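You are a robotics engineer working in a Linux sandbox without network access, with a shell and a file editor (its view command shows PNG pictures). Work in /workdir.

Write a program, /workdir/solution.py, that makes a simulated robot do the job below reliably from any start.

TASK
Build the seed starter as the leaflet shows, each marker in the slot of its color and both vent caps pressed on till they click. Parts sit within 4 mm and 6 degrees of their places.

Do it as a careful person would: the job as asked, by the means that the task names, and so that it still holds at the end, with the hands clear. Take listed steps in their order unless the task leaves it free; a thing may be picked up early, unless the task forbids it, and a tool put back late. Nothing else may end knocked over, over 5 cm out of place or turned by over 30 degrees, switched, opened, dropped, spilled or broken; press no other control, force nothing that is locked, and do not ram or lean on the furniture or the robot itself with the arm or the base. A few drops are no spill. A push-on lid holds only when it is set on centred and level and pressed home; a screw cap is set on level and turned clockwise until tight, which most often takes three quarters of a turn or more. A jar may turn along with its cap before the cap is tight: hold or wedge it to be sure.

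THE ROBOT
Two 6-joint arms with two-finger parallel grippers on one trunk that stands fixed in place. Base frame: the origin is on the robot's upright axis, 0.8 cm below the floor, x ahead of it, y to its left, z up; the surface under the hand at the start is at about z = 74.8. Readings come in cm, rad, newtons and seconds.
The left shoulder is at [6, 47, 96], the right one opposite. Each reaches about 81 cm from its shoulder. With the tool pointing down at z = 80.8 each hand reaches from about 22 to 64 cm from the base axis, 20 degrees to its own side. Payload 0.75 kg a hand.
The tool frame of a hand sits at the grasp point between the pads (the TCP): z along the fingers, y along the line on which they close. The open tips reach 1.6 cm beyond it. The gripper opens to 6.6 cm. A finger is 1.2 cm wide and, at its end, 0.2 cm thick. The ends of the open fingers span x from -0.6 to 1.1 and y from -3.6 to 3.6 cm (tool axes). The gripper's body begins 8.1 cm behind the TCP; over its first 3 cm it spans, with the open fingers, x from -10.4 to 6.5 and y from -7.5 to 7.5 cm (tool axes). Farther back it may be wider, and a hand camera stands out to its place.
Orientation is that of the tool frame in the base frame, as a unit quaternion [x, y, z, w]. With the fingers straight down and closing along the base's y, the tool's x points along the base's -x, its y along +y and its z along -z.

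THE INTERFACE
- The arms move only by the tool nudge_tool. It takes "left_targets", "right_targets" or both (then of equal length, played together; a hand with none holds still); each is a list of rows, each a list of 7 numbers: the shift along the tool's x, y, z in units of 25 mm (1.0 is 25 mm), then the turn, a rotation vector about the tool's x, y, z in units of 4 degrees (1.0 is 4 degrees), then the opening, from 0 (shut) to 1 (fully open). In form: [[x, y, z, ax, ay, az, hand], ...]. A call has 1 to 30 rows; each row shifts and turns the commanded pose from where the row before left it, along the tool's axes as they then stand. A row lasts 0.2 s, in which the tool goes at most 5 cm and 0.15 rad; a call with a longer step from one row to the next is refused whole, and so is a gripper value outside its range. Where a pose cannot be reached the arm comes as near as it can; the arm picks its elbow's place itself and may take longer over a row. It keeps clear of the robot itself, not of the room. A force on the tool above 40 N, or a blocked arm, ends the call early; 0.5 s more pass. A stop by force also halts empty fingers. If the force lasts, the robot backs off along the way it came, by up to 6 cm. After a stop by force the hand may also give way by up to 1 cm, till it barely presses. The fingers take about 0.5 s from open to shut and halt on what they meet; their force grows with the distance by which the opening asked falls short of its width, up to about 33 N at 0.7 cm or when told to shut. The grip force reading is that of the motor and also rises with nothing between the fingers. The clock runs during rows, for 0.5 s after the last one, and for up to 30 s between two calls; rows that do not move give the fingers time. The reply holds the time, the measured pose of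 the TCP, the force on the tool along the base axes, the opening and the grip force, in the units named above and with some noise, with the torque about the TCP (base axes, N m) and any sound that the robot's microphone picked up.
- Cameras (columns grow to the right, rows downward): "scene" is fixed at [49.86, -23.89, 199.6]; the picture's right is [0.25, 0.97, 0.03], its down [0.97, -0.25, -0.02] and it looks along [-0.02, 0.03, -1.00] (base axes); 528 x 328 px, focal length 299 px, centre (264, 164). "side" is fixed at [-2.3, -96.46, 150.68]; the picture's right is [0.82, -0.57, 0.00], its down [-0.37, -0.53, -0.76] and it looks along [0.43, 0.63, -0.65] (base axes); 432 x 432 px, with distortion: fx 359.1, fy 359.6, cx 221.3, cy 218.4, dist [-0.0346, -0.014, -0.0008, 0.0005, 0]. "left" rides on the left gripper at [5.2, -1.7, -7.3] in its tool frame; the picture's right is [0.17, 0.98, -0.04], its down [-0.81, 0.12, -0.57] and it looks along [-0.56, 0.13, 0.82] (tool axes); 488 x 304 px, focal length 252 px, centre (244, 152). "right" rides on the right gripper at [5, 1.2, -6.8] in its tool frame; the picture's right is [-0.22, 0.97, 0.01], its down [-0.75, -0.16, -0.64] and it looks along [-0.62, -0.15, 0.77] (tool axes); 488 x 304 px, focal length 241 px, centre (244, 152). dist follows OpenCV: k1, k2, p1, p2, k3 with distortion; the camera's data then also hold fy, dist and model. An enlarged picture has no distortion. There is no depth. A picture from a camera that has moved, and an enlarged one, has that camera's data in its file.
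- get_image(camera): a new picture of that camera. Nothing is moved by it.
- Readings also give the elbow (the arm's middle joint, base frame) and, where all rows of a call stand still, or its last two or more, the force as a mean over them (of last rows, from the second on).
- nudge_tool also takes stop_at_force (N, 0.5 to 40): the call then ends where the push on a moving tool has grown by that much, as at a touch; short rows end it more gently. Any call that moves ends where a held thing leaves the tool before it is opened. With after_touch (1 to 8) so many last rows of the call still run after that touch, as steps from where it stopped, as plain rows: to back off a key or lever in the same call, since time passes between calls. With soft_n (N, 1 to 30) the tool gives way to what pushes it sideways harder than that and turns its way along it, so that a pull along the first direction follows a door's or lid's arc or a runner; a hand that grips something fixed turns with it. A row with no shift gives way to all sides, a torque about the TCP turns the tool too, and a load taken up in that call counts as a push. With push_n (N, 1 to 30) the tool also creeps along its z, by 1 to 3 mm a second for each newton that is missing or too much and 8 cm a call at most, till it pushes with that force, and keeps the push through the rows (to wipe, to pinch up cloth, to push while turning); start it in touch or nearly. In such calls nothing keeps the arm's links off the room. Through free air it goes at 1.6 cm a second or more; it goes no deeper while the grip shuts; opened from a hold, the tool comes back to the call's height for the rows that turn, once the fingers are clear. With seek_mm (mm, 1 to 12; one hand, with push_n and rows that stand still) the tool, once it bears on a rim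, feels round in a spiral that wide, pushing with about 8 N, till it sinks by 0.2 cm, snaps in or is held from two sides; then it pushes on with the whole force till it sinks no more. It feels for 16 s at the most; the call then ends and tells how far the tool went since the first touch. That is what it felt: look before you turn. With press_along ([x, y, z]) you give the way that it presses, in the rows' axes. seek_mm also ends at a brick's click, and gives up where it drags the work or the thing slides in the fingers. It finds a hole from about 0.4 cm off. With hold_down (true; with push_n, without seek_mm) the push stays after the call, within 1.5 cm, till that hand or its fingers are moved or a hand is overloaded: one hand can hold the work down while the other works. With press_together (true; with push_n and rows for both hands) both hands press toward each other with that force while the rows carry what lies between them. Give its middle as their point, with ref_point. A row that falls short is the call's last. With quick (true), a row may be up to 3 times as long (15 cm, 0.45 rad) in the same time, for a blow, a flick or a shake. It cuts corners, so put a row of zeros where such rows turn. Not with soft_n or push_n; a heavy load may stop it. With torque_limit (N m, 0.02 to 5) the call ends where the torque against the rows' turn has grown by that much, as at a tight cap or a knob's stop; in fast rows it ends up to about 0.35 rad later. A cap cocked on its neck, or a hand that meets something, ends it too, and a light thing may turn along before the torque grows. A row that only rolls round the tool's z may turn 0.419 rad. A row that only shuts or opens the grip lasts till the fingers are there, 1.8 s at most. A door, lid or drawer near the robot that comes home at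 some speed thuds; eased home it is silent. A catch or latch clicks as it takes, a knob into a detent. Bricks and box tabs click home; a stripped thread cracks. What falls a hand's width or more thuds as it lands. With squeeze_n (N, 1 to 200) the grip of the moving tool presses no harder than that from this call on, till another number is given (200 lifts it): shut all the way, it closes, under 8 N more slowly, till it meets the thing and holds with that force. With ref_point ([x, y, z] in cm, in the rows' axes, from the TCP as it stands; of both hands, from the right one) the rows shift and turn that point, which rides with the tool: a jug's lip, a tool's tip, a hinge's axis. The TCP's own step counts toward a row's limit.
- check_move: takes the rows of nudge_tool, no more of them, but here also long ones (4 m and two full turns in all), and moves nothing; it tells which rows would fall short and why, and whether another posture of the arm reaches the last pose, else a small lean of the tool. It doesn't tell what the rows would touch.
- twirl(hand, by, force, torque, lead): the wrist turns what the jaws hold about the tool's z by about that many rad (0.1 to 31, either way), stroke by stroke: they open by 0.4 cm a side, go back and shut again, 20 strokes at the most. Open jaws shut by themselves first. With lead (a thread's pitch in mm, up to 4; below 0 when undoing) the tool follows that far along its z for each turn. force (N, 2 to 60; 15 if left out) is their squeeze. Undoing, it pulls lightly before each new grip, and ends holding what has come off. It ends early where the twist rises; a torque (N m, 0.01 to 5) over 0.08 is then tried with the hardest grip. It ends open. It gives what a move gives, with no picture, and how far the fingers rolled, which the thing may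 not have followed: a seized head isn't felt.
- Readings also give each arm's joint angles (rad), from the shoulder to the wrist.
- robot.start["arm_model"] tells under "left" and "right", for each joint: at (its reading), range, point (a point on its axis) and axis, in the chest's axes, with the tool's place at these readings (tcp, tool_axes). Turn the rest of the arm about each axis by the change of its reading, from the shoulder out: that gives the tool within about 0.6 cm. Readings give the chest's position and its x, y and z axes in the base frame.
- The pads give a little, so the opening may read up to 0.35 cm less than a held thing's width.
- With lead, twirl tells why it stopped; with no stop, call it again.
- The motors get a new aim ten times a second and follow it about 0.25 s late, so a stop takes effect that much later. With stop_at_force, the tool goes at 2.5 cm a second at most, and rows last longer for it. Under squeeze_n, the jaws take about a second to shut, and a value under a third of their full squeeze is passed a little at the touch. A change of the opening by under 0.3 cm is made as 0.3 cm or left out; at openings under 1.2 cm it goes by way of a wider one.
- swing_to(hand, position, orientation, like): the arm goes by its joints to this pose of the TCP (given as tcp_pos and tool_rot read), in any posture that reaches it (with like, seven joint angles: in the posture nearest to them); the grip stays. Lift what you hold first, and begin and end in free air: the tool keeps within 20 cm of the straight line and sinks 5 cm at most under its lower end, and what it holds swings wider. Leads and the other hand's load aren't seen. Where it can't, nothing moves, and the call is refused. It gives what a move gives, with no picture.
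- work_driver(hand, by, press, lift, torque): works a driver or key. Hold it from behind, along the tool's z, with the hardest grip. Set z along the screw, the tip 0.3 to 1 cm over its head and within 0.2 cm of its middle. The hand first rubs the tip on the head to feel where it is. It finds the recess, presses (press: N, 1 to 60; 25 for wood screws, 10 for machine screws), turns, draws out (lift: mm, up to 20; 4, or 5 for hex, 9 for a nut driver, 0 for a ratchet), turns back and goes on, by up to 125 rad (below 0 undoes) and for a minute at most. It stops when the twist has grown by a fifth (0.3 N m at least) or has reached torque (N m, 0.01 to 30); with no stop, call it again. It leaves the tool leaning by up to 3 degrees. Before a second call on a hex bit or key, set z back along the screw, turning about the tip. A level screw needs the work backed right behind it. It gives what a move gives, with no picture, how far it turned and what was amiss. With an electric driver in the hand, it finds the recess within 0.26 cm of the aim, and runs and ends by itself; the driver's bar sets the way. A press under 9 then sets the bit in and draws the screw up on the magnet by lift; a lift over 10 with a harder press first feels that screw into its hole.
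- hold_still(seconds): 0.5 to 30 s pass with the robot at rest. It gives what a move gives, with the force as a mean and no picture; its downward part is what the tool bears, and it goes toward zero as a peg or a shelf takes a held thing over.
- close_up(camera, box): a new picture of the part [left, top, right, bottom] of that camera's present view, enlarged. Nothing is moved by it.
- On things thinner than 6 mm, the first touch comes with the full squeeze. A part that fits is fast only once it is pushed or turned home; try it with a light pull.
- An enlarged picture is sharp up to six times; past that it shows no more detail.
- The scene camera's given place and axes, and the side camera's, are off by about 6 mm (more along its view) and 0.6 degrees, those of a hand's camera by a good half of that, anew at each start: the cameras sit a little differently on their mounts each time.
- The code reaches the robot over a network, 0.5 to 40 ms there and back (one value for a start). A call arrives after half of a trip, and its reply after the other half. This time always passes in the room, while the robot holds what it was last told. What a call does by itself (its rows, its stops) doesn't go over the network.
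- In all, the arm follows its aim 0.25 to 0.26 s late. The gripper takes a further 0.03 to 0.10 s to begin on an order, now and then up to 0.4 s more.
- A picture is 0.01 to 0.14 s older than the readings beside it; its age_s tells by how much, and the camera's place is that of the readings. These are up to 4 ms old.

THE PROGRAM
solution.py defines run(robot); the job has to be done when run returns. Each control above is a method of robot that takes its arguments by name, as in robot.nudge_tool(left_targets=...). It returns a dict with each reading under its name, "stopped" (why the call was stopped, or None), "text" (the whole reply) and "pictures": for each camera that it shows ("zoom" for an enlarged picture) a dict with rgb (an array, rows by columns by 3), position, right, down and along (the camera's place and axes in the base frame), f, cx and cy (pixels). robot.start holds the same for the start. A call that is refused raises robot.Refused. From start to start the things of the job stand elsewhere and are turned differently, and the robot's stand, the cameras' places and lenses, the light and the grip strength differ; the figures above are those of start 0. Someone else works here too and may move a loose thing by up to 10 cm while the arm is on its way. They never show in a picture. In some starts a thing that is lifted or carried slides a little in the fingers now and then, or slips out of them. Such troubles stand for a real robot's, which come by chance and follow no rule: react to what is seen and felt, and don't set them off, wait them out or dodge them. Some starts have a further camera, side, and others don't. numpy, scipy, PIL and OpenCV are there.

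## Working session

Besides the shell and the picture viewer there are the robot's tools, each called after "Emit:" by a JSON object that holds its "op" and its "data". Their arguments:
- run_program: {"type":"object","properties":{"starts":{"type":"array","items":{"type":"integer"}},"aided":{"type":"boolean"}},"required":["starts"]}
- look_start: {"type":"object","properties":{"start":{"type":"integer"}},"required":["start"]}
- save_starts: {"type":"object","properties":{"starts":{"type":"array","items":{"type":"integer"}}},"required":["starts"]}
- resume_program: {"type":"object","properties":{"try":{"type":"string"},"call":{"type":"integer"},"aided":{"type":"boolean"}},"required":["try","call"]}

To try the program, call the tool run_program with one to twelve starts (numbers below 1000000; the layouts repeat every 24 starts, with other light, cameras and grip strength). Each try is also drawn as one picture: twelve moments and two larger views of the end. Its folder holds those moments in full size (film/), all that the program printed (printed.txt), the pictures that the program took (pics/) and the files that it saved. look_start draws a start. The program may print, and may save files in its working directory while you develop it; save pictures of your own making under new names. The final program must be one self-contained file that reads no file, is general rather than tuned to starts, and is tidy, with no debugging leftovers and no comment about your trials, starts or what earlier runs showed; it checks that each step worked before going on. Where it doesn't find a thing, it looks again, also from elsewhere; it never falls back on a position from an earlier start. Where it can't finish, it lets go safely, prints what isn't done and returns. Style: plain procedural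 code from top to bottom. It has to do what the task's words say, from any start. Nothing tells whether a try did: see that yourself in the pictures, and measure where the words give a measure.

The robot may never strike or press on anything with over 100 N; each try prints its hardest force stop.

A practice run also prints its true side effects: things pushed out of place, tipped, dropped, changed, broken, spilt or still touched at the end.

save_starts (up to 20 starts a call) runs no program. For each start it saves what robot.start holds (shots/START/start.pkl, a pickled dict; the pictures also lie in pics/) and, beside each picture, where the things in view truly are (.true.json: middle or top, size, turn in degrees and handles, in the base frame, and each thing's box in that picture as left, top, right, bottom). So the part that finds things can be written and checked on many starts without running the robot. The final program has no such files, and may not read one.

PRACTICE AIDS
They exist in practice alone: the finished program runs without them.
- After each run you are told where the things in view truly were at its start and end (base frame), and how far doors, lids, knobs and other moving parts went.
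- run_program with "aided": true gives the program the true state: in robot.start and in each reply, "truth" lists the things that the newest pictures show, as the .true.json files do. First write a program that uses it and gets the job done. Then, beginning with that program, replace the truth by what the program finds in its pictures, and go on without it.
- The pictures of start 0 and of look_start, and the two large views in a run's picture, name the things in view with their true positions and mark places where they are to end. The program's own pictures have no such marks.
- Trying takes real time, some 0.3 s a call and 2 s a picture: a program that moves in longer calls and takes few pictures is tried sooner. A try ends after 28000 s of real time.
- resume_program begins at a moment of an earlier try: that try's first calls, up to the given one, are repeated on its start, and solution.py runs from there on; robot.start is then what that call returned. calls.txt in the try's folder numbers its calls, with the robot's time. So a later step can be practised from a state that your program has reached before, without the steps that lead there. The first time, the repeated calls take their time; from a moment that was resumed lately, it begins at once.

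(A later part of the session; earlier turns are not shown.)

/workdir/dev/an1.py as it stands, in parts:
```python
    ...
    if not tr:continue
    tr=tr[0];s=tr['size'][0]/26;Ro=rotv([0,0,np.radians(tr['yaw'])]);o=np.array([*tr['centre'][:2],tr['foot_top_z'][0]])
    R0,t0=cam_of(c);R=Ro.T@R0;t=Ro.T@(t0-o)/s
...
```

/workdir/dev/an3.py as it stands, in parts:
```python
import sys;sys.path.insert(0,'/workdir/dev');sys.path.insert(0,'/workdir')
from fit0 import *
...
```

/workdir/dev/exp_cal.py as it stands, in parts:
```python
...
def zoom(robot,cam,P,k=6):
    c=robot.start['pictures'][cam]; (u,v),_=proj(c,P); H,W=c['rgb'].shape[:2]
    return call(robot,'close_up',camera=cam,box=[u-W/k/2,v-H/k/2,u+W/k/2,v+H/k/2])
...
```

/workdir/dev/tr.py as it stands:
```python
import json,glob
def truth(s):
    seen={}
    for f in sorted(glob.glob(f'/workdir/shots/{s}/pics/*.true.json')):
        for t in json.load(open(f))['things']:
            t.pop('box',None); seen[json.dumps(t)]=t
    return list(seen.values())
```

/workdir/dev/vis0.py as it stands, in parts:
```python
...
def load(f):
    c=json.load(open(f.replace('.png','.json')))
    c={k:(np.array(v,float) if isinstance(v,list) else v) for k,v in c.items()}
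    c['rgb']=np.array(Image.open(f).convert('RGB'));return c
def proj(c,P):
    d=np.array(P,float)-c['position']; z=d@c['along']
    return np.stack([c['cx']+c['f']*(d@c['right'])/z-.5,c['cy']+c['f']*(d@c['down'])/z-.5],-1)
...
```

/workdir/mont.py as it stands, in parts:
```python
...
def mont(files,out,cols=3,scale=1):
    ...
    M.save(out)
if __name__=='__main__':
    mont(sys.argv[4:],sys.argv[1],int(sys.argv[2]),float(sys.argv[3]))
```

Emit:
{"op": "run_program", "data": {"starts": [36,37,38,39,40,41,42,43,44,45,46,47]}}

```text
start 36: the program ran to its end; ended at 5 s after 14 calls; force stops 0; side effects: none; picture: runs/011_start36/film.png
truly, at the start (base frame, cm): water reservoir middle [43.6, 2.5, 75.3], turned 78.0 degrees; deck leg middle [57.3, 0.3, 76.4], turned 120.0 degrees; deck leg middle [22.7, -40.8, 76.4], turned 55.0 degrees; deck leg middle [26.4, -6.7, 76.4], turned 32.0 degrees; deck leg middle [35.2, -15.2, 76.4], turned 79.0 degrees; pot deck middle [69.5, 40.8, 75.2], turned -92.0 degrees; sown pot middle [49.2, 31.6, 76.9], turned -20.0 degrees; tomato marker middle [27.0, -25.6, 77.4], turned -101.0 degrees; sown pot middle [51.0, 43.1, 76.9], turned 33.0 degrees; squash marker middle [29.3, -13.6, 77.4], turned -101.0 degrees; sown pot middle [52.3, 18.8, 76.9], turned 134.0 degrees; basil marker middle [25.2, -33.6, 77.4], turned -101.0 degrees; sown pot middle [36.4, 27.0, 76.9], turned -125.0 degrees; carrot marker middle [28.6, -17.6, 77.4], turned -101.0 degrees; sown pot middle [45.6, 21.4, 76.9], turned 49.0 degrees; radish marker middle [26.0, -29.6, 77.4], turned -101.0 degrees
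truly, at the end (base frame, cm): water reservoir middle [43.6, 2.5, 75.3], turned 78.0 degrees; deck leg middle [57.3, 0.3, 76.4], turned 120.0 degrees; deck leg middle [22.7, -40.8, 76.4], turned 55.0 degrees; deck leg middle [26.4, -6.7, 76.4], turned 32.0 degrees; deck leg middle [35.2, -15.2, 76.4], turned 79.0 degrees; pot deck middle [69.5, 40.8, 75.2], turned -92.0 degrees; sown pot middle [49.2, 31.6, 76.9], turned -20.0 degrees; tomato marker middle [27.0, -25.6, 77.4], turned -101.0 degrees; sown pot middle [51.0, 43.1, 76.9], turned 33.0 degrees; squash marker middle [29.3, -13.6, 77.4], turned -101.0 degrees; sown pot middle [52.3, 18.8, 76.9], turned 134.0 degrees; basil marker middle [25.2, -33.6, 77.4], turned -101.0 degrees; sown pot middle [36.4, 27.0, 76.9], turned -125.0 degrees; carrot marker middle [28.6, -17.6, 77.4], turned -101.0 degrees; sown pot middle [45.6, 21.4, 76.9], turned 49.0 degrees; radish marker middle [26.0, -29.6, 77.4], turned -101.0 degrees
10 528 328 3.4

start 37: the program ran to its end; ended at 3 s after 14 calls; force stops 0; side effects: none; picture: runs/011_start37/film.png
truly, at the start (base frame, cm): water reservoir middle [41.1, -14.9, 74.7], turned -106.0 degrees; deck leg middle [23.4, -32.4, 75.7], turned 53.0 degrees; deck leg middle [23.6, -35.8, 75.7], turned -65.0 degrees; deck leg middle [54.9, -16.7, 75.7], turned -100.0 degrees; deck leg middle [56.6, -19.5, 75.7], turned -71.0 degrees; pot deck middle [64.0, 17.3, 74.5], turned 108.0 degrees; sown pot middle [43.3, 10.4, 76.2], turned -73.0 degrees; tomato marker middle [28.1, -40.6, 76.6], turned -97.0 degrees; sown pot middle [40.2, 30.2, 76.2], turned 10.0 degrees; squash marker middle [29.5, -28.8, 76.6], turned -97.0 degrees; sown pot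 middle [35.8, 17.2, 76.2], turned 19.0 degrees; basil marker middle [26.9, -48.4, 76.6], turned -97.0 degrees; sown pot middle [61.6, -12.8, 76.2], turned -80.0 degrees; carrot marker middle [29.1, -32.8, 76.6], turned -97.0 degrees; sown pot middle [32.3, 5.9, 76.2], turned -119.0 degrees; radish marker middle [27.3, -44.5, 76.6], turned -97.0 degrees
truly, at the end (base frame, cm): water reservoir middle [41.1, -14.9, 74.7], turned -106.0 degrees; deck leg middle [23.4, -32.4, 75.7], turned 53.0 degrees; deck leg middle [23.6, -35.8, 75.7], turned -65.0 degrees; deck leg middle [54.9, -16.7, 75.7], turned -100.0 degrees; deck leg middle [56.6, -19.5, 75.7], turned -71.0 degrees; pot deck middle [64.0, 17.3, 74.5], turned 108.0 degrees; sown pot middle [43.3, 10.4, 76.2], turned -73.0 degrees; tomato marker middle [28.1, -40.6, 76.6], turned -97.0 degrees; sown pot middle [40.2, 30.2, 76.2], turned 10.0 degrees; squash marker middle [29.5, -28.8, 76.6], turned -97.0 degrees; sown pot middle [35.8, 17.2, 76.2], turned 19.0 degrees; basil marker middle [26.9, -48.4, 76.6], turned -97.0 degrees; sown pot middle [61.6, -12.8, 76.2], turned -80.0 degrees; carrot marker middle [29.1, -32.8, 76.6], turned -97.0 degrees; sown pot middle [32.3, 5.9, 76.2], turned -119.0 degrees; radish marker middle [27.3, -44.5, 76.6], turned -97.0 degrees
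10 528 328 3.1

start 38: the program ran to its end; ended at 4 s after 14 calls; force stops 0; side effects: none; picture: runs/011_start38/film.png
truly, at the start (base frame, cm): water reservoir middle [45.9, -15.8, 75.7], turned -108.0 degrees; deck leg middle [28.1, -35.1, 76.8], turned -130.0 degrees; deck leg middle [45.5, -35.9, 76.8], turned -46.0 degrees; deck leg middle [55.5, -36.8, 76.8], turned 128.0 degrees; deck leg middle [31.6, -12.5, 76.8], turned 128.0 degrees; pot deck middle [61.3, 12.9, 75.5], turned -104.0 degrees; sown pot middle [42.7, 8.3, 77.3], turned 96.0 degrees; tomato marker middle [34.1, -43.4, 77.8], turned -114.0 degrees; sown pot middle [40.0, 22.2, 77.3], turned -98.0 degrees; squash marker middle [39.4, -31.7, 77.8], turned -114.0 degrees; sown pot middle [40.8, 33.0, 77.3], turned -75.0 degrees; basil marker middle [30.6, -51.3, 77.8], turned -114.0 degrees; sown pot middle [60.4, 34.0, 77.3], turned 77.0 degrees; carrot marker middle [37.6, -35.6, 77.8], turned -114.0 degrees; sown pot middle [41.9, 15.7, 77.3], turned -113.0 degrees; radish marker middle [32.4, -47.3, 77.8], turned -114.0 degrees
truly, at the end (base frame, cm): water reservoir middle [45.9, -15.8, 75.7], turned -108.0 degrees; deck leg middle [28.1, -35.1, 76.8], turned -130.0 degrees; deck leg middle [45.5, -35.9, 76.8], turned -46.0 degrees; deck leg middle [55.5, -36.8, 76.8], turned 128.0 degrees; deck leg middle [31.6, -12.5, 76.8], turned 128.0 degrees; pot deck middle [61.3, 12.9, 75.5], turned -104.0 degrees; sown pot middle [42.7, 8.3, 77.3], turned 96.0 degrees; tomato marker middle [34.1, -43.4, 77.8], turned -114.0 degrees; sown pot middle [40.0, 22.2, 77.3], turned -98.0 degrees; squash marker middle [39.4, -31.7, 77.8], turned -114.0 degrees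; sown pot middle [40.8, 33.0, 77.3], turned -75.0 degrees; basil marker middle [30.6, -51.3, 77.8], turned -114.0 degrees; sown pot middle [60.4, 34.0, 77.3], turned 77.0 degrees; carrot marker middle [37.6, -35.6, 77.8], turned -114.0 degrees; sown pot middle [41.9, 15.7, 77.3], turned -113.0 degrees; radish marker middle [32.4, -47.3, 77.8], turned -114.0 degrees
10 528 328 4.8

start 39: the program ran to its end; ended at 4 s after 16 calls; force stops 0; side effects: none; picture: runs/011_start39/film.png
truly, at the start (base frame, cm): water reservoir middle [49.4, -3.5, 76.2], turned -86.0 degrees; deck leg middle [41.2, -50.4, 77.2], turned 116.0 degrees; deck leg middle [33.9, -1.3, 77.2], turned -165.0 degrees; deck leg middle [36.9, -45.9, 77.2], turned 166.0 degrees; deck leg middle [50.6, -49.2, 77.2], turned 153.0 degrees; pot deck middle [57.0, 35.2, 76.0], turned 83.0 degrees; sown pot middle [32.8, 10.4, 77.6], turned -106.0 degrees; tomato marker middle [38.1, -26.1, 78.1], turned 98.0 degrees; sown pot middle [28.0, 29.8, 77.6], turned -162.0 degrees; squash marker middle [38.9, -29.9, 78.1], turned -82.0 degrees; sown pot middle [43.6, 31.4, 77.6], turned 22.0 degrees; basil marker middle [39.7, -37.7, 78.1], turned -82.0 degrees; sown pot middle [52.6, 17.6, 77.6], turned 76.0 degrees; carrot marker middle [37.4, -18.3, 78.1], turned -82.0 degrees; sown pot middle [42.6, 23.3, 77.6], turned -104.0 degrees; radish marker middle [39.2, -33.9, 78.1], turned -82.0 degrees
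truly, at the end (base frame, cm): water reservoir middle [49.4, -3.5, 76.2], turned -86.0 degrees; deck leg middle [41.2, -50.4, 77.2], turned 116.0 degrees; deck leg middle [33.9, -1.3, 77.2], turned -165.0 degrees; deck leg middle [36.9, -45.9, 77.2], turned 166.0 degrees; deck leg middle [50.6, -49.2, 77.2], turned 153.0 degrees; pot deck middle [57.0, 35.2, 76.0], turned 83.0 degrees; sown pot middle [32.8, 10.4, 77.6], turned -106.0 degrees; tomato marker middle [38.1, -26.1, 78.1], turned 98.0 degrees; sown pot middle [28.0, 29.8, 77.6], turned -162.0 degrees; squash marker middle [38.9, -29.9, 78.1], turned -82.0 degrees; sown pot middle [43.6, 31.4, 77.6], turned 22.0 degrees; basil marker middle [39.7, -37.7, 78.1], turned -82.0 degrees; sown pot middle [52.6, 17.6, 77.6], turned 76.0 degrees; carrot marker middle [37.4, -18.3, 78.1], turned -82.0 degrees; sown pot middle [42.6, 23.3, 77.6], turned -104.0 degrees; radish marker middle [39.2, -33.9, 78.1], turned -82.0 degrees
12 528 328 5.0

start 40: the program ran to its end; ended at 3 s after 10 calls; force stops 0; side effects: none; picture: runs/011_start40/film.png
truly, at the start (base frame, cm): water reservoir middle [48.6, -4.9, 75.2], turned -85.0 degrees; deck leg middle [63.6, 0.6, 76.3], turned 168.0 degrees; deck leg middle [37.2, -53.7, 76.3], turned -131.0 degrees; deck leg middle [31.8, -17.8, 76.3], turned 145.0 degrees; deck leg middle [41.0, -55.6, 76.3], turned 141.0 degrees; pot deck middle [57.0, 24.2, 75.0], turned -88.0 degrees; sown pot middle [33.0, 3.2, 76.8], turned 5.0 degrees; tomato marker middle [36.1, -41.0, 77.2], turned -86.0 degrees; sown pot middle [32.2, -4.4, 76.8], turned 46.0 degrees; squash marker middle [35.3, -28.9, 77.2], turned -86.0 degrees; sown pot middle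 [40.7, 35.9, 76.8], turned 20.0 degrees; basil marker middle [36.4, -49.2, 77.2], turned -86.0 degrees; sown pot middle [39.9, 11.7, 76.8], turned -60.0 degrees; carrot marker middle [35.6, -32.9, 77.2], turned -86.0 degrees; sown pot middle [38.5, 22.6, 76.8], turned 162.0 degrees; radish marker middle [36.1, -45.1, 77.2], turned -86.0 degrees
truly, at the end (base frame, cm): water reservoir middle [48.6, -4.9, 75.2], turned -85.0 degrees; deck leg middle [63.6, 0.6, 76.3], turned 168.0 degrees; deck leg middle [37.2, -53.7, 76.3], turned -131.0 degrees; deck leg middle [31.8, -17.8, 76.3], turned 145.0 degrees; deck leg middle [41.0, -55.6, 76.3], turned 141.0 degrees; pot deck middle [57.0, 24.2, 75.0], turned -88.0 degrees; sown pot middle [33.0, 3.2, 76.8], turned 5.0 degrees; tomato marker middle [36.1, -41.0, 77.2], turned -86.0 degrees; sown pot middle [32.2, -4.4, 76.8], turned 46.0 degrees; squash marker middle [35.3, -28.9, 77.2], turned -86.0 degrees; sown pot middle [40.7, 35.9, 76.8], turned 20.0 degrees; basil marker middle [36.4, -49.2, 77.2], turned -86.0 degrees; sown pot middle [39.9, 11.7, 76.8], turned -60.0 degrees; carrot marker middle [35.6, -32.9, 77.2], turned -86.0 degrees; sown pot middle [38.5, 22.6, 76.8], turned 162.0 degrees; radish marker middle [36.1, -45.1, 77.2], turned -86.0 degrees
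6 528 328 2.5

start 41: the program ran to its end; ended at 4 s after 16 calls; force stops 0; side effects: none; picture: runs/011_start41/film.png
truly, at the start (base frame, cm): water reservoir middle [49.5, 6.0, 74.7], turned 173.0 degrees; deck leg middle [45.4, -44.6, 75.7], turned -122.0 degrees; deck leg middle [64.2, -13.3, 75.7], turned 22.0 degrees; deck leg middle [32.2, -10.5, 75.7], turned 134.0 degrees; deck leg middle [50.6, -31.8, 75.7], turned 42.0 degrees; pot deck middle [53.6, 39.9, 74.5], turned -160.0 degrees; sown pot middle [28.3, 16.6, 76.2], turned 52.0 degrees; tomato marker middle [40.2, -34.4, 76.7], turned -91.0 degrees; sown pot middle [31.0, -2.1, 76.2], turned 13.0 degrees; squash marker middle [40.5, -22.3, 76.7], turned -91.0 degrees; sown pot middle [35.9, 34.6, 76.2], turned -46.0 degrees; basil marker middle [39.7, -42.4, 76.7], turned -91.0 degrees; sown pot middle [32.3, 4.5, 76.2], turned -176.0 degrees; carrot marker middle [40.4, -26.3, 76.7], turned -91.0 degrees; sown pot middle [25.7, 39.8, 76.2], turned 176.0 degrees; radish marker middle [39.8, -38.4, 76.7], turned -91.0 degrees
truly, at the end (base frame, cm): water reservoir middle [49.5, 6.0, 74.7], turned 173.0 degrees; deck leg middle [45.4, -44.6, 75.7], turned -122.0 degrees; deck leg middle [64.2, -13.3, 75.7], turned 22.0 degrees; deck leg middle [32.2, -10.5, 75.7], turned 134.0 degrees; deck leg middle [50.6, -31.8, 75.7], turned 42.0 degrees; pot deck middle [53.6, 39.9, 74.5], turned -160.0 degrees; sown pot middle [28.3, 16.6, 76.2], turned 52.0 degrees; tomato marker middle [40.2, -34.4, 76.7], turned -91.0 degrees; sown pot middle [31.0, -2.1, 76.2], turned 13.0 degrees; squash marker middle [40.5, -22.3, 76.7], turned -91.0 degrees; sown pot middle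 [35.9, 34.6, 76.2], turned -46.0 degrees; basil marker middle [39.7, -42.4, 76.7], turned -91.0 degrees; sown pot middle [32.3, 4.5, 76.2], turned -176.0 degrees; carrot marker middle [40.4, -26.3, 76.7], turned -91.0 degrees; sown pot middle [25.7, 39.8, 76.2], turned 176.0 degrees; radish marker middle [39.8, -38.4, 76.7], turned -91.0 degrees
12 528 328 4.0

start 42: the program ran to its end; ended at 4 s after 10 calls; force stops 0; side effects: none; picture: runs/011_start42/film.png
truly, at the start (base frame, cm): water reservoir middle [47.9, -7.4, 75.0], turned -84.0 degrees; deck leg middle [62.9, -2.4, 76.0], turned 129.0 degrees; deck leg middle [31.0, -6.4, 76.0], turned 108.0 degrees; deck leg middle [32.8, -52.9, 76.0], turned -161.0 degrees; deck leg middle [31.2, -33.4, 76.0], turned -142.0 degrees; pot deck middle [73.9, 24.5, 74.8], turned 83.0 degrees; sown pot middle [34.0, -15.8, 76.5], turned -3.0 degrees; tomato marker middle [39.1, -39.3, 77.0], turned -106.0 degrees; sown pot middle [59.6, 4.6, 76.5], turned -117.0 degrees; squash marker middle [42.3, -28.1, 77.0], turned -106.0 degrees; sown pot middle [32.9, -0.3, 76.5], turned -15.0 degrees; basil marker middle [36.6, -46.7, 77.0], turned -106.0 degrees; sown pot middle [64.1, -12.5, 76.5], turned -135.0 degrees; carrot marker middle [41.2, -31.8, 77.0], turned -106.0 degrees; sown pot middle [34.5, 18.5, 76.5], turned -63.0 degrees; radish marker middle [37.7, -43.0, 77.0], turned -106.0 degrees
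truly, at the end (base frame, cm): water reservoir middle [47.9, -7.4, 75.0], turned -84.0 degrees; deck leg middle [62.9, -2.4, 76.0], turned 129.0 degrees; deck leg middle [31.0, -6.4, 76.0], turned 108.0 degrees; deck leg middle [32.8, -52.9, 76.0], turned -161.0 degrees; deck leg middle [31.2, -33.4, 76.0], turned -142.0 degrees; pot deck middle [73.9, 24.5, 74.8], turned 83.0 degrees; sown pot middle [34.0, -15.8, 76.5], turned -3.0 degrees; tomato marker middle [39.1, -39.3, 77.0], turned -106.0 degrees; sown pot middle [59.6, 4.6, 76.5], turned -117.0 degrees; squash marker middle [42.3, -28.1, 77.0], turned -106.0 degrees; sown pot middle [32.9, -0.3, 76.5], turned -15.0 degrees; basil marker middle [36.6, -46.7, 77.0], turned -106.0 degrees; sown pot middle [64.1, -12.5, 76.5], turned -135.0 degrees; carrot marker middle [41.2, -31.8, 77.0], turned -106.0 degrees; sown pot middle [34.5, 18.5, 76.5], turned -63.0 degrees; radish marker middle [37.7, -43.0, 77.0], turned -106.0 degrees
6 528 328 3.8

start 43: the program ran to its end; ended at 4 s after 14 calls; force stops 0; side effects: none; picture: runs/011_start43/film.png
truly, at the start (base frame, cm): water reservoir middle [55.8, -21.8, 75.6], turned 75.0 degrees; deck leg middle [43.7, -36.0, 76.7], turned 59.0 degrees; deck leg middle [28.3, -38.5, 76.7], turned -168.0 degrees; deck leg middle [31.1, -66.4, 76.7], turned -159.0 degrees; deck leg middle [22.8, -52.4, 76.7], turned -123.0 degrees; pot deck middle [72.0, 15.2, 75.4], turned -75.0 degrees; sown pot middle [41.1, 2.3, 77.2], turned 87.0 degrees; tomato marker middle [36.1, -46.3, 77.7], turned -90.0 degrees; sown pot middle [44.1, 11.5, 77.2], turned -44.0 degrees; squash marker middle [36.0, -33.7, 77.7], turned -90.0 degrees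; sown pot middle [57.7, -0.6, 77.2], turned -57.0 degrees; basil marker middle [35.9, -54.7, 77.7], turned -90.0 degrees; sown pot middle [49.6, 4.5, 77.2], turned 66.0 degrees; carrot marker middle [36.0, -37.9, 77.7], turned -90.0 degrees; sown pot middle [50.8, 30.4, 77.2], turned 55.0 degrees; radish marker middle [35.8, -50.5, 77.7], turned -90.0 degrees
truly, at the end (base frame, cm): water reservoir middle [55.8, -21.8, 75.6], turned 75.0 degrees; deck leg middle [43.7, -36.0, 76.7], turned 59.0 degrees; deck leg middle [28.3, -38.5, 76.7], turned -168.0 degrees; deck leg middle [31.1, -66.4, 76.7], turned -159.0 degrees; deck leg middle [22.8, -52.4, 76.7], turned -123.0 degrees; pot deck middle [72.0, 15.2, 75.4], turned -75.0 degrees; sown pot middle [41.1, 2.3, 77.2], turned 87.0 degrees; tomato marker middle [36.1, -46.3, 77.7], turned -90.0 degrees; sown pot middle [44.1, 11.5, 77.2], turned -44.0 degrees; squash marker middle [36.0, -33.7, 77.7], turned -90.0 degrees; sown pot middle [57.7, -0.6, 77.2], turned -57.0 degrees; basil marker middle [35.9, -54.7, 77.7], turned -90.0 degrees; sown pot middle [49.6, 4.5, 77.2], turned 66.0 degrees; carrot marker middle [36.0, -37.9, 77.7], turned -90.0 degrees; sown pot middle [50.8, 30.4, 77.2], turned 55.0 degrees; radish marker middle [35.8, -50.5, 77.7], turned -90.0 degrees
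10 528 328 3.4

start 44: the program ran to its end; ended at 4 s after 12 calls; force stops 0; side effects: none; picture: runs/011_start44/film.png
truly, at the start (base frame, cm): water reservoir middle [51.8, -2.1, 76.5], turned -160.0 degrees; deck leg middle [32.4, -5.5, 77.6], turned 33.0 degrees; deck leg middle [52.7, -15.1, 77.6], turned 7.0 degrees; deck leg middle [31.0, -31.1, 77.6], turned -20.0 degrees; deck leg middle [30.8, -27.1, 77.6], turned -68.0 degrees; pot deck middle [52.4, 25.8, 76.3], turned -92.0 degrees; sown pot middle [31.1, 19.1, 78.1], turned -46.0 degrees; tomato marker middle [40.8, -30.2, 78.6], turned -73.0 degrees; sown pot middle [36.4, 29.9, 78.1], turned -38.0 degrees; squash marker middle [37.2, -18.2, 78.6], turned -73.0 degrees; sown pot middle [28.0, 37.9, 78.1], turned 43.0 degrees; basil marker middle [41.8, -34.3, 78.6], turned -73.0 degrees; sown pot middle [38.1, 19.8, 78.1], turned -57.0 degrees; carrot marker middle [38.4, -22.2, 78.6], turned -73.0 degrees; sown pot middle [36.0, 38.2, 78.1], turned -88.0 degrees; radish marker middle [43.0, -38.3, 78.6], turned -73.0 degrees
truly, at the end (base frame, cm): water reservoir middle [51.8, -2.1, 76.5], turned -160.0 degrees; deck leg middle [32.4, -5.5, 77.6], turned 33.0 degrees; deck leg middle [52.7, -15.1, 77.6], turned 7.0 degrees; deck leg middle [31.0, -31.1, 77.6], turned -20.0 degrees; deck leg middle [30.8, -27.1, 77.6], turned -68.0 degrees; pot deck middle [52.4, 25.8, 76.3], turned -92.0 degrees; sown pot middle [31.1, 19.1, 78.1], turned -46.0 degrees; tomato marker middle [40.8, -30.2, 78.6], turned -73.0 degrees; sown pot middle [36.4, 29.9, 78.1], turned -38.0 degrees; squash marker middle [37.2, -18.2, 78.6], turned -73.0 degrees; sown pot middle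 [28.0, 37.9, 78.1], turned 43.0 degrees; basil marker middle [41.8, -34.3, 78.6], turned -73.0 degrees; sown pot middle [38.1, 19.8, 78.1], turned -57.0 degrees; carrot marker middle [38.4, -22.2, 78.6], turned -73.0 degrees; sown pot middle [36.0, 38.2, 78.1], turned -88.0 degrees; radish marker middle [43.0, -38.3, 78.6], turned -73.0 degrees
8 528 328 3.4

start 45: the program ran to its end; ended at 4 s after 14 calls; force stops 0; side effects: none; picture: runs/011_start45/film.png
truly, at the start (base frame, cm): water reservoir middle [44.8, -1.4, 75.7], turned -86.0 degrees; deck leg middle [57.1, -4.5, 76.8], turned -62.0 degrees; deck leg middle [34.1, -12.4, 76.8], turned -37.0 degrees; deck leg middle [32.2, -19.3, 76.8], turned 94.0 degrees; deck leg middle [44.4, -29.9, 76.8], turned 140.0 degrees; pot deck middle [52.9, 36.3, 75.6], turned 45.0 degrees; sown pot middle [28.3, 12.5, 77.3], turned 79.0 degrees; tomato marker middle [35.0, -35.5, 77.7], turned -74.0 degrees; sown pot middle [25.5, 33.8, 77.3], turned 89.0 degrees; squash marker middle [31.7, -24.1, 77.7], turned -74.0 degrees; sown pot middle [22.3, 42.8, 77.3], turned 61.0 degrees; basil marker middle [37.0, -43.2, 77.7], turned -74.0 degrees; sown pot middle [28.5, 20.7, 77.3], turned -94.0 degrees; carrot marker middle [32.8, -27.9, 77.7], turned -74.0 degrees; sown pot middle [37.0, 21.6, 77.3], turned 110.0 degrees; radish marker middle [35.9, -39.4, 77.7], turned -74.0 degrees
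truly, at the end (base frame, cm): water reservoir middle [44.8, -1.4, 75.7], turned -86.0 degrees; deck leg middle [57.1, -4.5, 76.8], turned -62.0 degrees; deck leg middle [34.1, -12.4, 76.8], turned -37.0 degrees; deck leg middle [32.2, -19.3, 76.8], turned 94.0 degrees; deck leg middle [44.4, -29.9, 76.8], turned 140.0 degrees; pot deck middle [52.9, 36.3, 75.6], turned 45.0 degrees; sown pot middle [28.3, 12.5, 77.3], turned 79.0 degrees; tomato marker middle [35.0, -35.5, 77.7], turned -74.0 degrees; sown pot middle [25.5, 33.8, 77.3], turned 89.0 degrees; squash marker middle [31.7, -24.1, 77.7], turned -74.0 degrees; sown pot middle [22.3, 42.8, 77.3], turned 61.0 degrees; basil marker middle [37.0, -43.2, 77.7], turned -74.0 degrees; sown pot middle [28.5, 20.7, 77.3], turned -94.0 degrees; carrot marker middle [32.8, -27.9, 77.7], turned -74.0 degrees; sown pot middle [37.0, 21.6, 77.3], turned 110.0 degrees; radish marker middle [35.9, -39.4, 77.7], turned -74.0 degrees
10 528 328 3.3

start 46: the program ran to its end; ended at 4 s after 14 calls; force stops 0; side effects: none; picture: runs/011_start46/film.png
truly, at the start (base frame, cm): water reservoir middle [46.6, -7.1, 76.4], turned 179.0 degrees; deck leg middle [34.3, 7.9, 77.5], turned -126.0 degrees; deck leg middle [43.0, -43.7, 77.5], turned 71.0 degrees; deck leg middle [32.0, -22.1, 77.5], turned 167.0 degrees; deck leg middle [46.8, -28.6, 77.5], turned -133.0 degrees; pot deck middle [55.3, 25.3, 76.2], turned -91.0 degrees; sown pot middle [45.2, 8.2, 77.9], turned -80.0 degrees; tomato marker middle [38.4, -32.6, 78.4], turned -94.0 degrees; sown pot middle [32.9, 23.0, 77.9], turned 136.0 degrees; squash marker middle [39.2, -20.2, 78.4], turned -94.0 degrees; sown pot middle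 [30.9, 30.6, 77.9], turned 75.0 degrees; basil marker middle [37.5, -40.9, 78.4], turned -94.0 degrees; sown pot middle [47.4, 47.2, 77.9], turned -43.0 degrees; carrot marker middle [38.9, -24.4, 78.4], turned -94.0 degrees; sown pot middle [41.4, 25.9, 77.9], turned -91.0 degrees; radish marker middle [37.8, -36.8, 78.4], turned -94.0 degrees
truly, at the end (base frame, cm): water reservoir middle [46.6, -7.1, 76.4], turned 179.0 degrees; deck leg middle [34.3, 7.9, 77.5], turned -126.0 degrees; deck leg middle [43.0, -43.7, 77.5], turned 71.0 degrees; deck leg middle [32.0, -22.1, 77.5], turned 167.0 degrees; deck leg middle [46.8, -28.6, 77.5], turned -133.0 degrees; pot deck middle [55.3, 25.3, 76.2], turned -91.0 degrees; sown pot middle [45.2, 8.2, 77.9], turned -80.0 degrees; tomato marker middle [38.4, -32.6, 78.4], turned -94.0 degrees; sown pot middle [32.9, 23.0, 77.9], turned 136.0 degrees; squash marker middle [39.2, -20.2, 78.4], turned -94.0 degrees; sown pot middle [30.9, 30.6, 77.9], turned 75.0 degrees; basil marker middle [37.5, -40.9, 78.4], turned -94.0 degrees; sown pot middle [47.4, 47.2, 77.9], turned -43.0 degrees; carrot marker middle [38.9, -24.4, 78.4], turned -94.0 degrees; sown pot middle [41.4, 25.9, 77.9], turned -91.0 degrees; radish marker middle [37.8, -36.8, 78.4], turned -94.0 degrees
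10 528 328 3.4

start 47: the program ran to its end; ended at 4 s after 12 calls; force stops 0; side effects: none; picture: runs/011_start47/film.png
truly, at the start (base frame, cm): water reservoir middle [47.9, -6.3, 75.7], turned -73.0 degrees; deck leg middle [31.0, -11.3, 76.7], turned 14.0 degrees; deck leg middle [64.5, -20.8, 76.7], turned 66.0 degrees; deck leg middle [60.5, -23.8, 76.7], turned 4.0 degrees; deck leg middle [36.3, -21.8, 76.7], turned -172.0 degrees; pot deck middle [65.6, 28.2, 75.5], turned -86.0 degrees; sown pot middle [46.9, 18.0, 77.2], turned 72.0 degrees; tomato marker middle [35.4, -37.4, 77.6], turned -108.0 degrees; sown pot middle [47.2, 27.9, 77.2], turned 21.0 degrees; squash marker middle [39.1, -26.1, 77.6], turned -108.0 degrees; sown pot middle [30.1, 23.5, 77.2], turned 88.0 degrees; basil marker middle [32.7, -44.8, 77.6], turned -108.0 degrees; sown pot middle [32.1, 15.4, 77.2], turned 174.0 degrees; carrot marker middle [37.8, -29.9, 77.6], turned -108.0 degrees; sown pot middle [32.8, -0.7, 77.2], turned 68.0 degrees; radish marker middle [33.9, -41.1, 77.6], turned -108.0 degrees
truly, at the end (base frame, cm): water reservoir middle [47.9, -6.3, 75.7], turned -73.0 degrees; deck leg middle [31.0, -11.3, 76.7], turned 14.0 degrees; deck leg middle [64.5, -20.8, 76.7], turned 66.0 degrees; deck leg middle [60.5, -23.8, 76.7], turned 4.0 degrees; deck leg middle [36.3, -21.8, 76.7], turned -172.0 degrees; pot deck middle [65.6, 28.2, 75.5], turned -86.0 degrees; sown pot middle [46.9, 18.0, 77.2], turned 72.0 degrees; tomato marker middle [35.4, -37.4, 77.6], turned -108.0 degrees; sown pot middle [47.2, 27.9, 77.2], turned 21.0 degrees; squash marker middle [39.1, -26.1, 77.6], turned -108.0 degrees; sown pot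 middle [30.1, 23.5, 77.2], turned 88.0 degrees; basil marker middle [32.7, -44.8, 77.6], turned -108.0 degrees; sown pot middle [32.1, 15.4, 77.2], turned 174.0 degrees; carrot marker middle [37.8, -29.9, 77.6], turned -108.0 degrees; sown pot middle [32.8, -0.7, 77.2], turned 68.0 degrees; radish marker middle [33.9, -41.1, 77.6], turned -108.0 degrees
8 528 328 2.7
```

```bash
cd /workdir && cat > dev/mos.py <<'E'
import sys,glob;sys.path.insert(0,'/workdir/dev');sys.path.insert(0,'/workdir')
from vis0 import *
from tr import truth
def mosaic(s,res=8,z=None):
    d=glob.glob(f'/workdir/runs/01[01]_start{s}')[0]
    z=truth(s%24)[0]['foot_top_z'][0] if z is None else z
    xs=np.arange(12,86,1/res);ys=np.arange(-84,64,1/res)
    Y,X=np.meshgrid(ys,xs);P=np.stack([X,Y,np.full(X.shape,z)],-1)
    out=np.zeros(X.shape+(3,),np.uint8)
    for f in [sorted(glob.glob(d+'/pics/*scene.png'))[-1]]+sorted(glob.glob(d+'/pics/*zoom.png')):
        c=load(f);uv=proj(c,P).astype(np.float32);H,W=c['rgb'].shape[:2]
        m=(uv>=0).all(-1)&(uv<=[W-1,H-1]).all(-1)
        out[m]=cv2.remap(c['rgb'],uv[...,0],uv[...,1],cv2.INTER_LINEAR)[m]
    cv2.putText(out,str(s),(5,25),0,.8,(255,0,255),2)
    return out
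if __name__=='__main__':
    from mont import mont
    mont([mosaic(int(s),float(sys.argv[2])) for s in sys.argv[4:]],sys.argv[1],int(sys.argv[3]))
E
python3 dev/mos.py pics/a.png 6 2 24 25 26 27 28 29 30 31
```

```text
(no output)
```

View /workdir/pics/a.png

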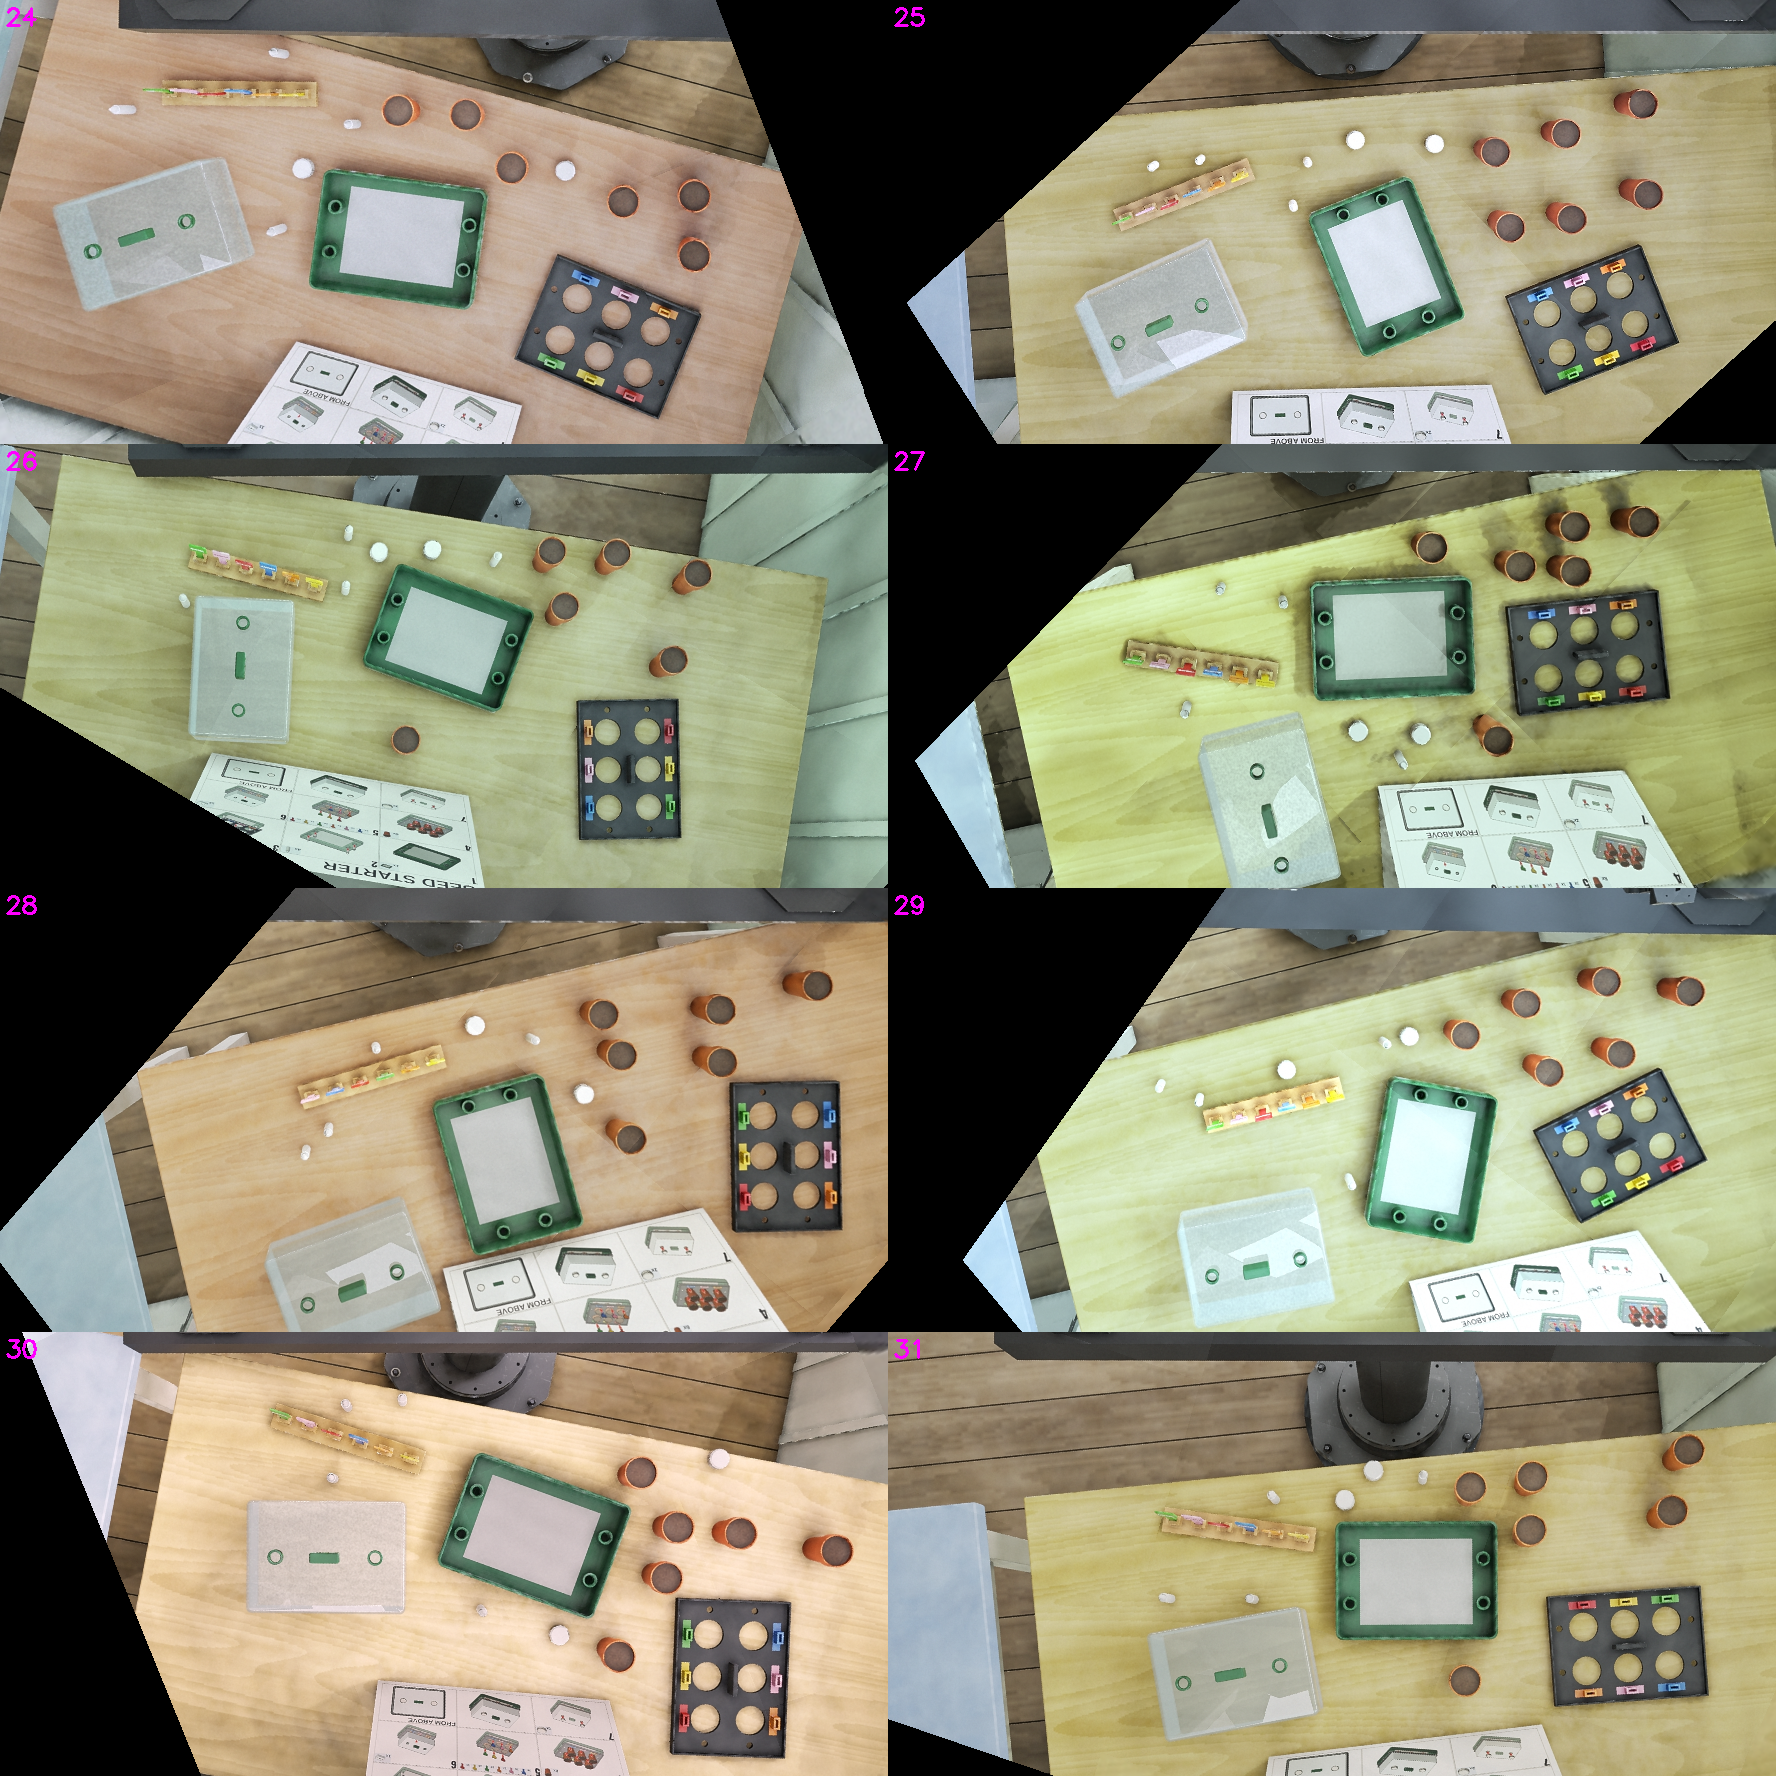

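```bash
cd /workdir && python3 dev/mos.py pics/a.png 4.4 3 32 33 34 35 36 37 38 39 40 41 42 43 44 45 46 47
```

```text
(no output)
```

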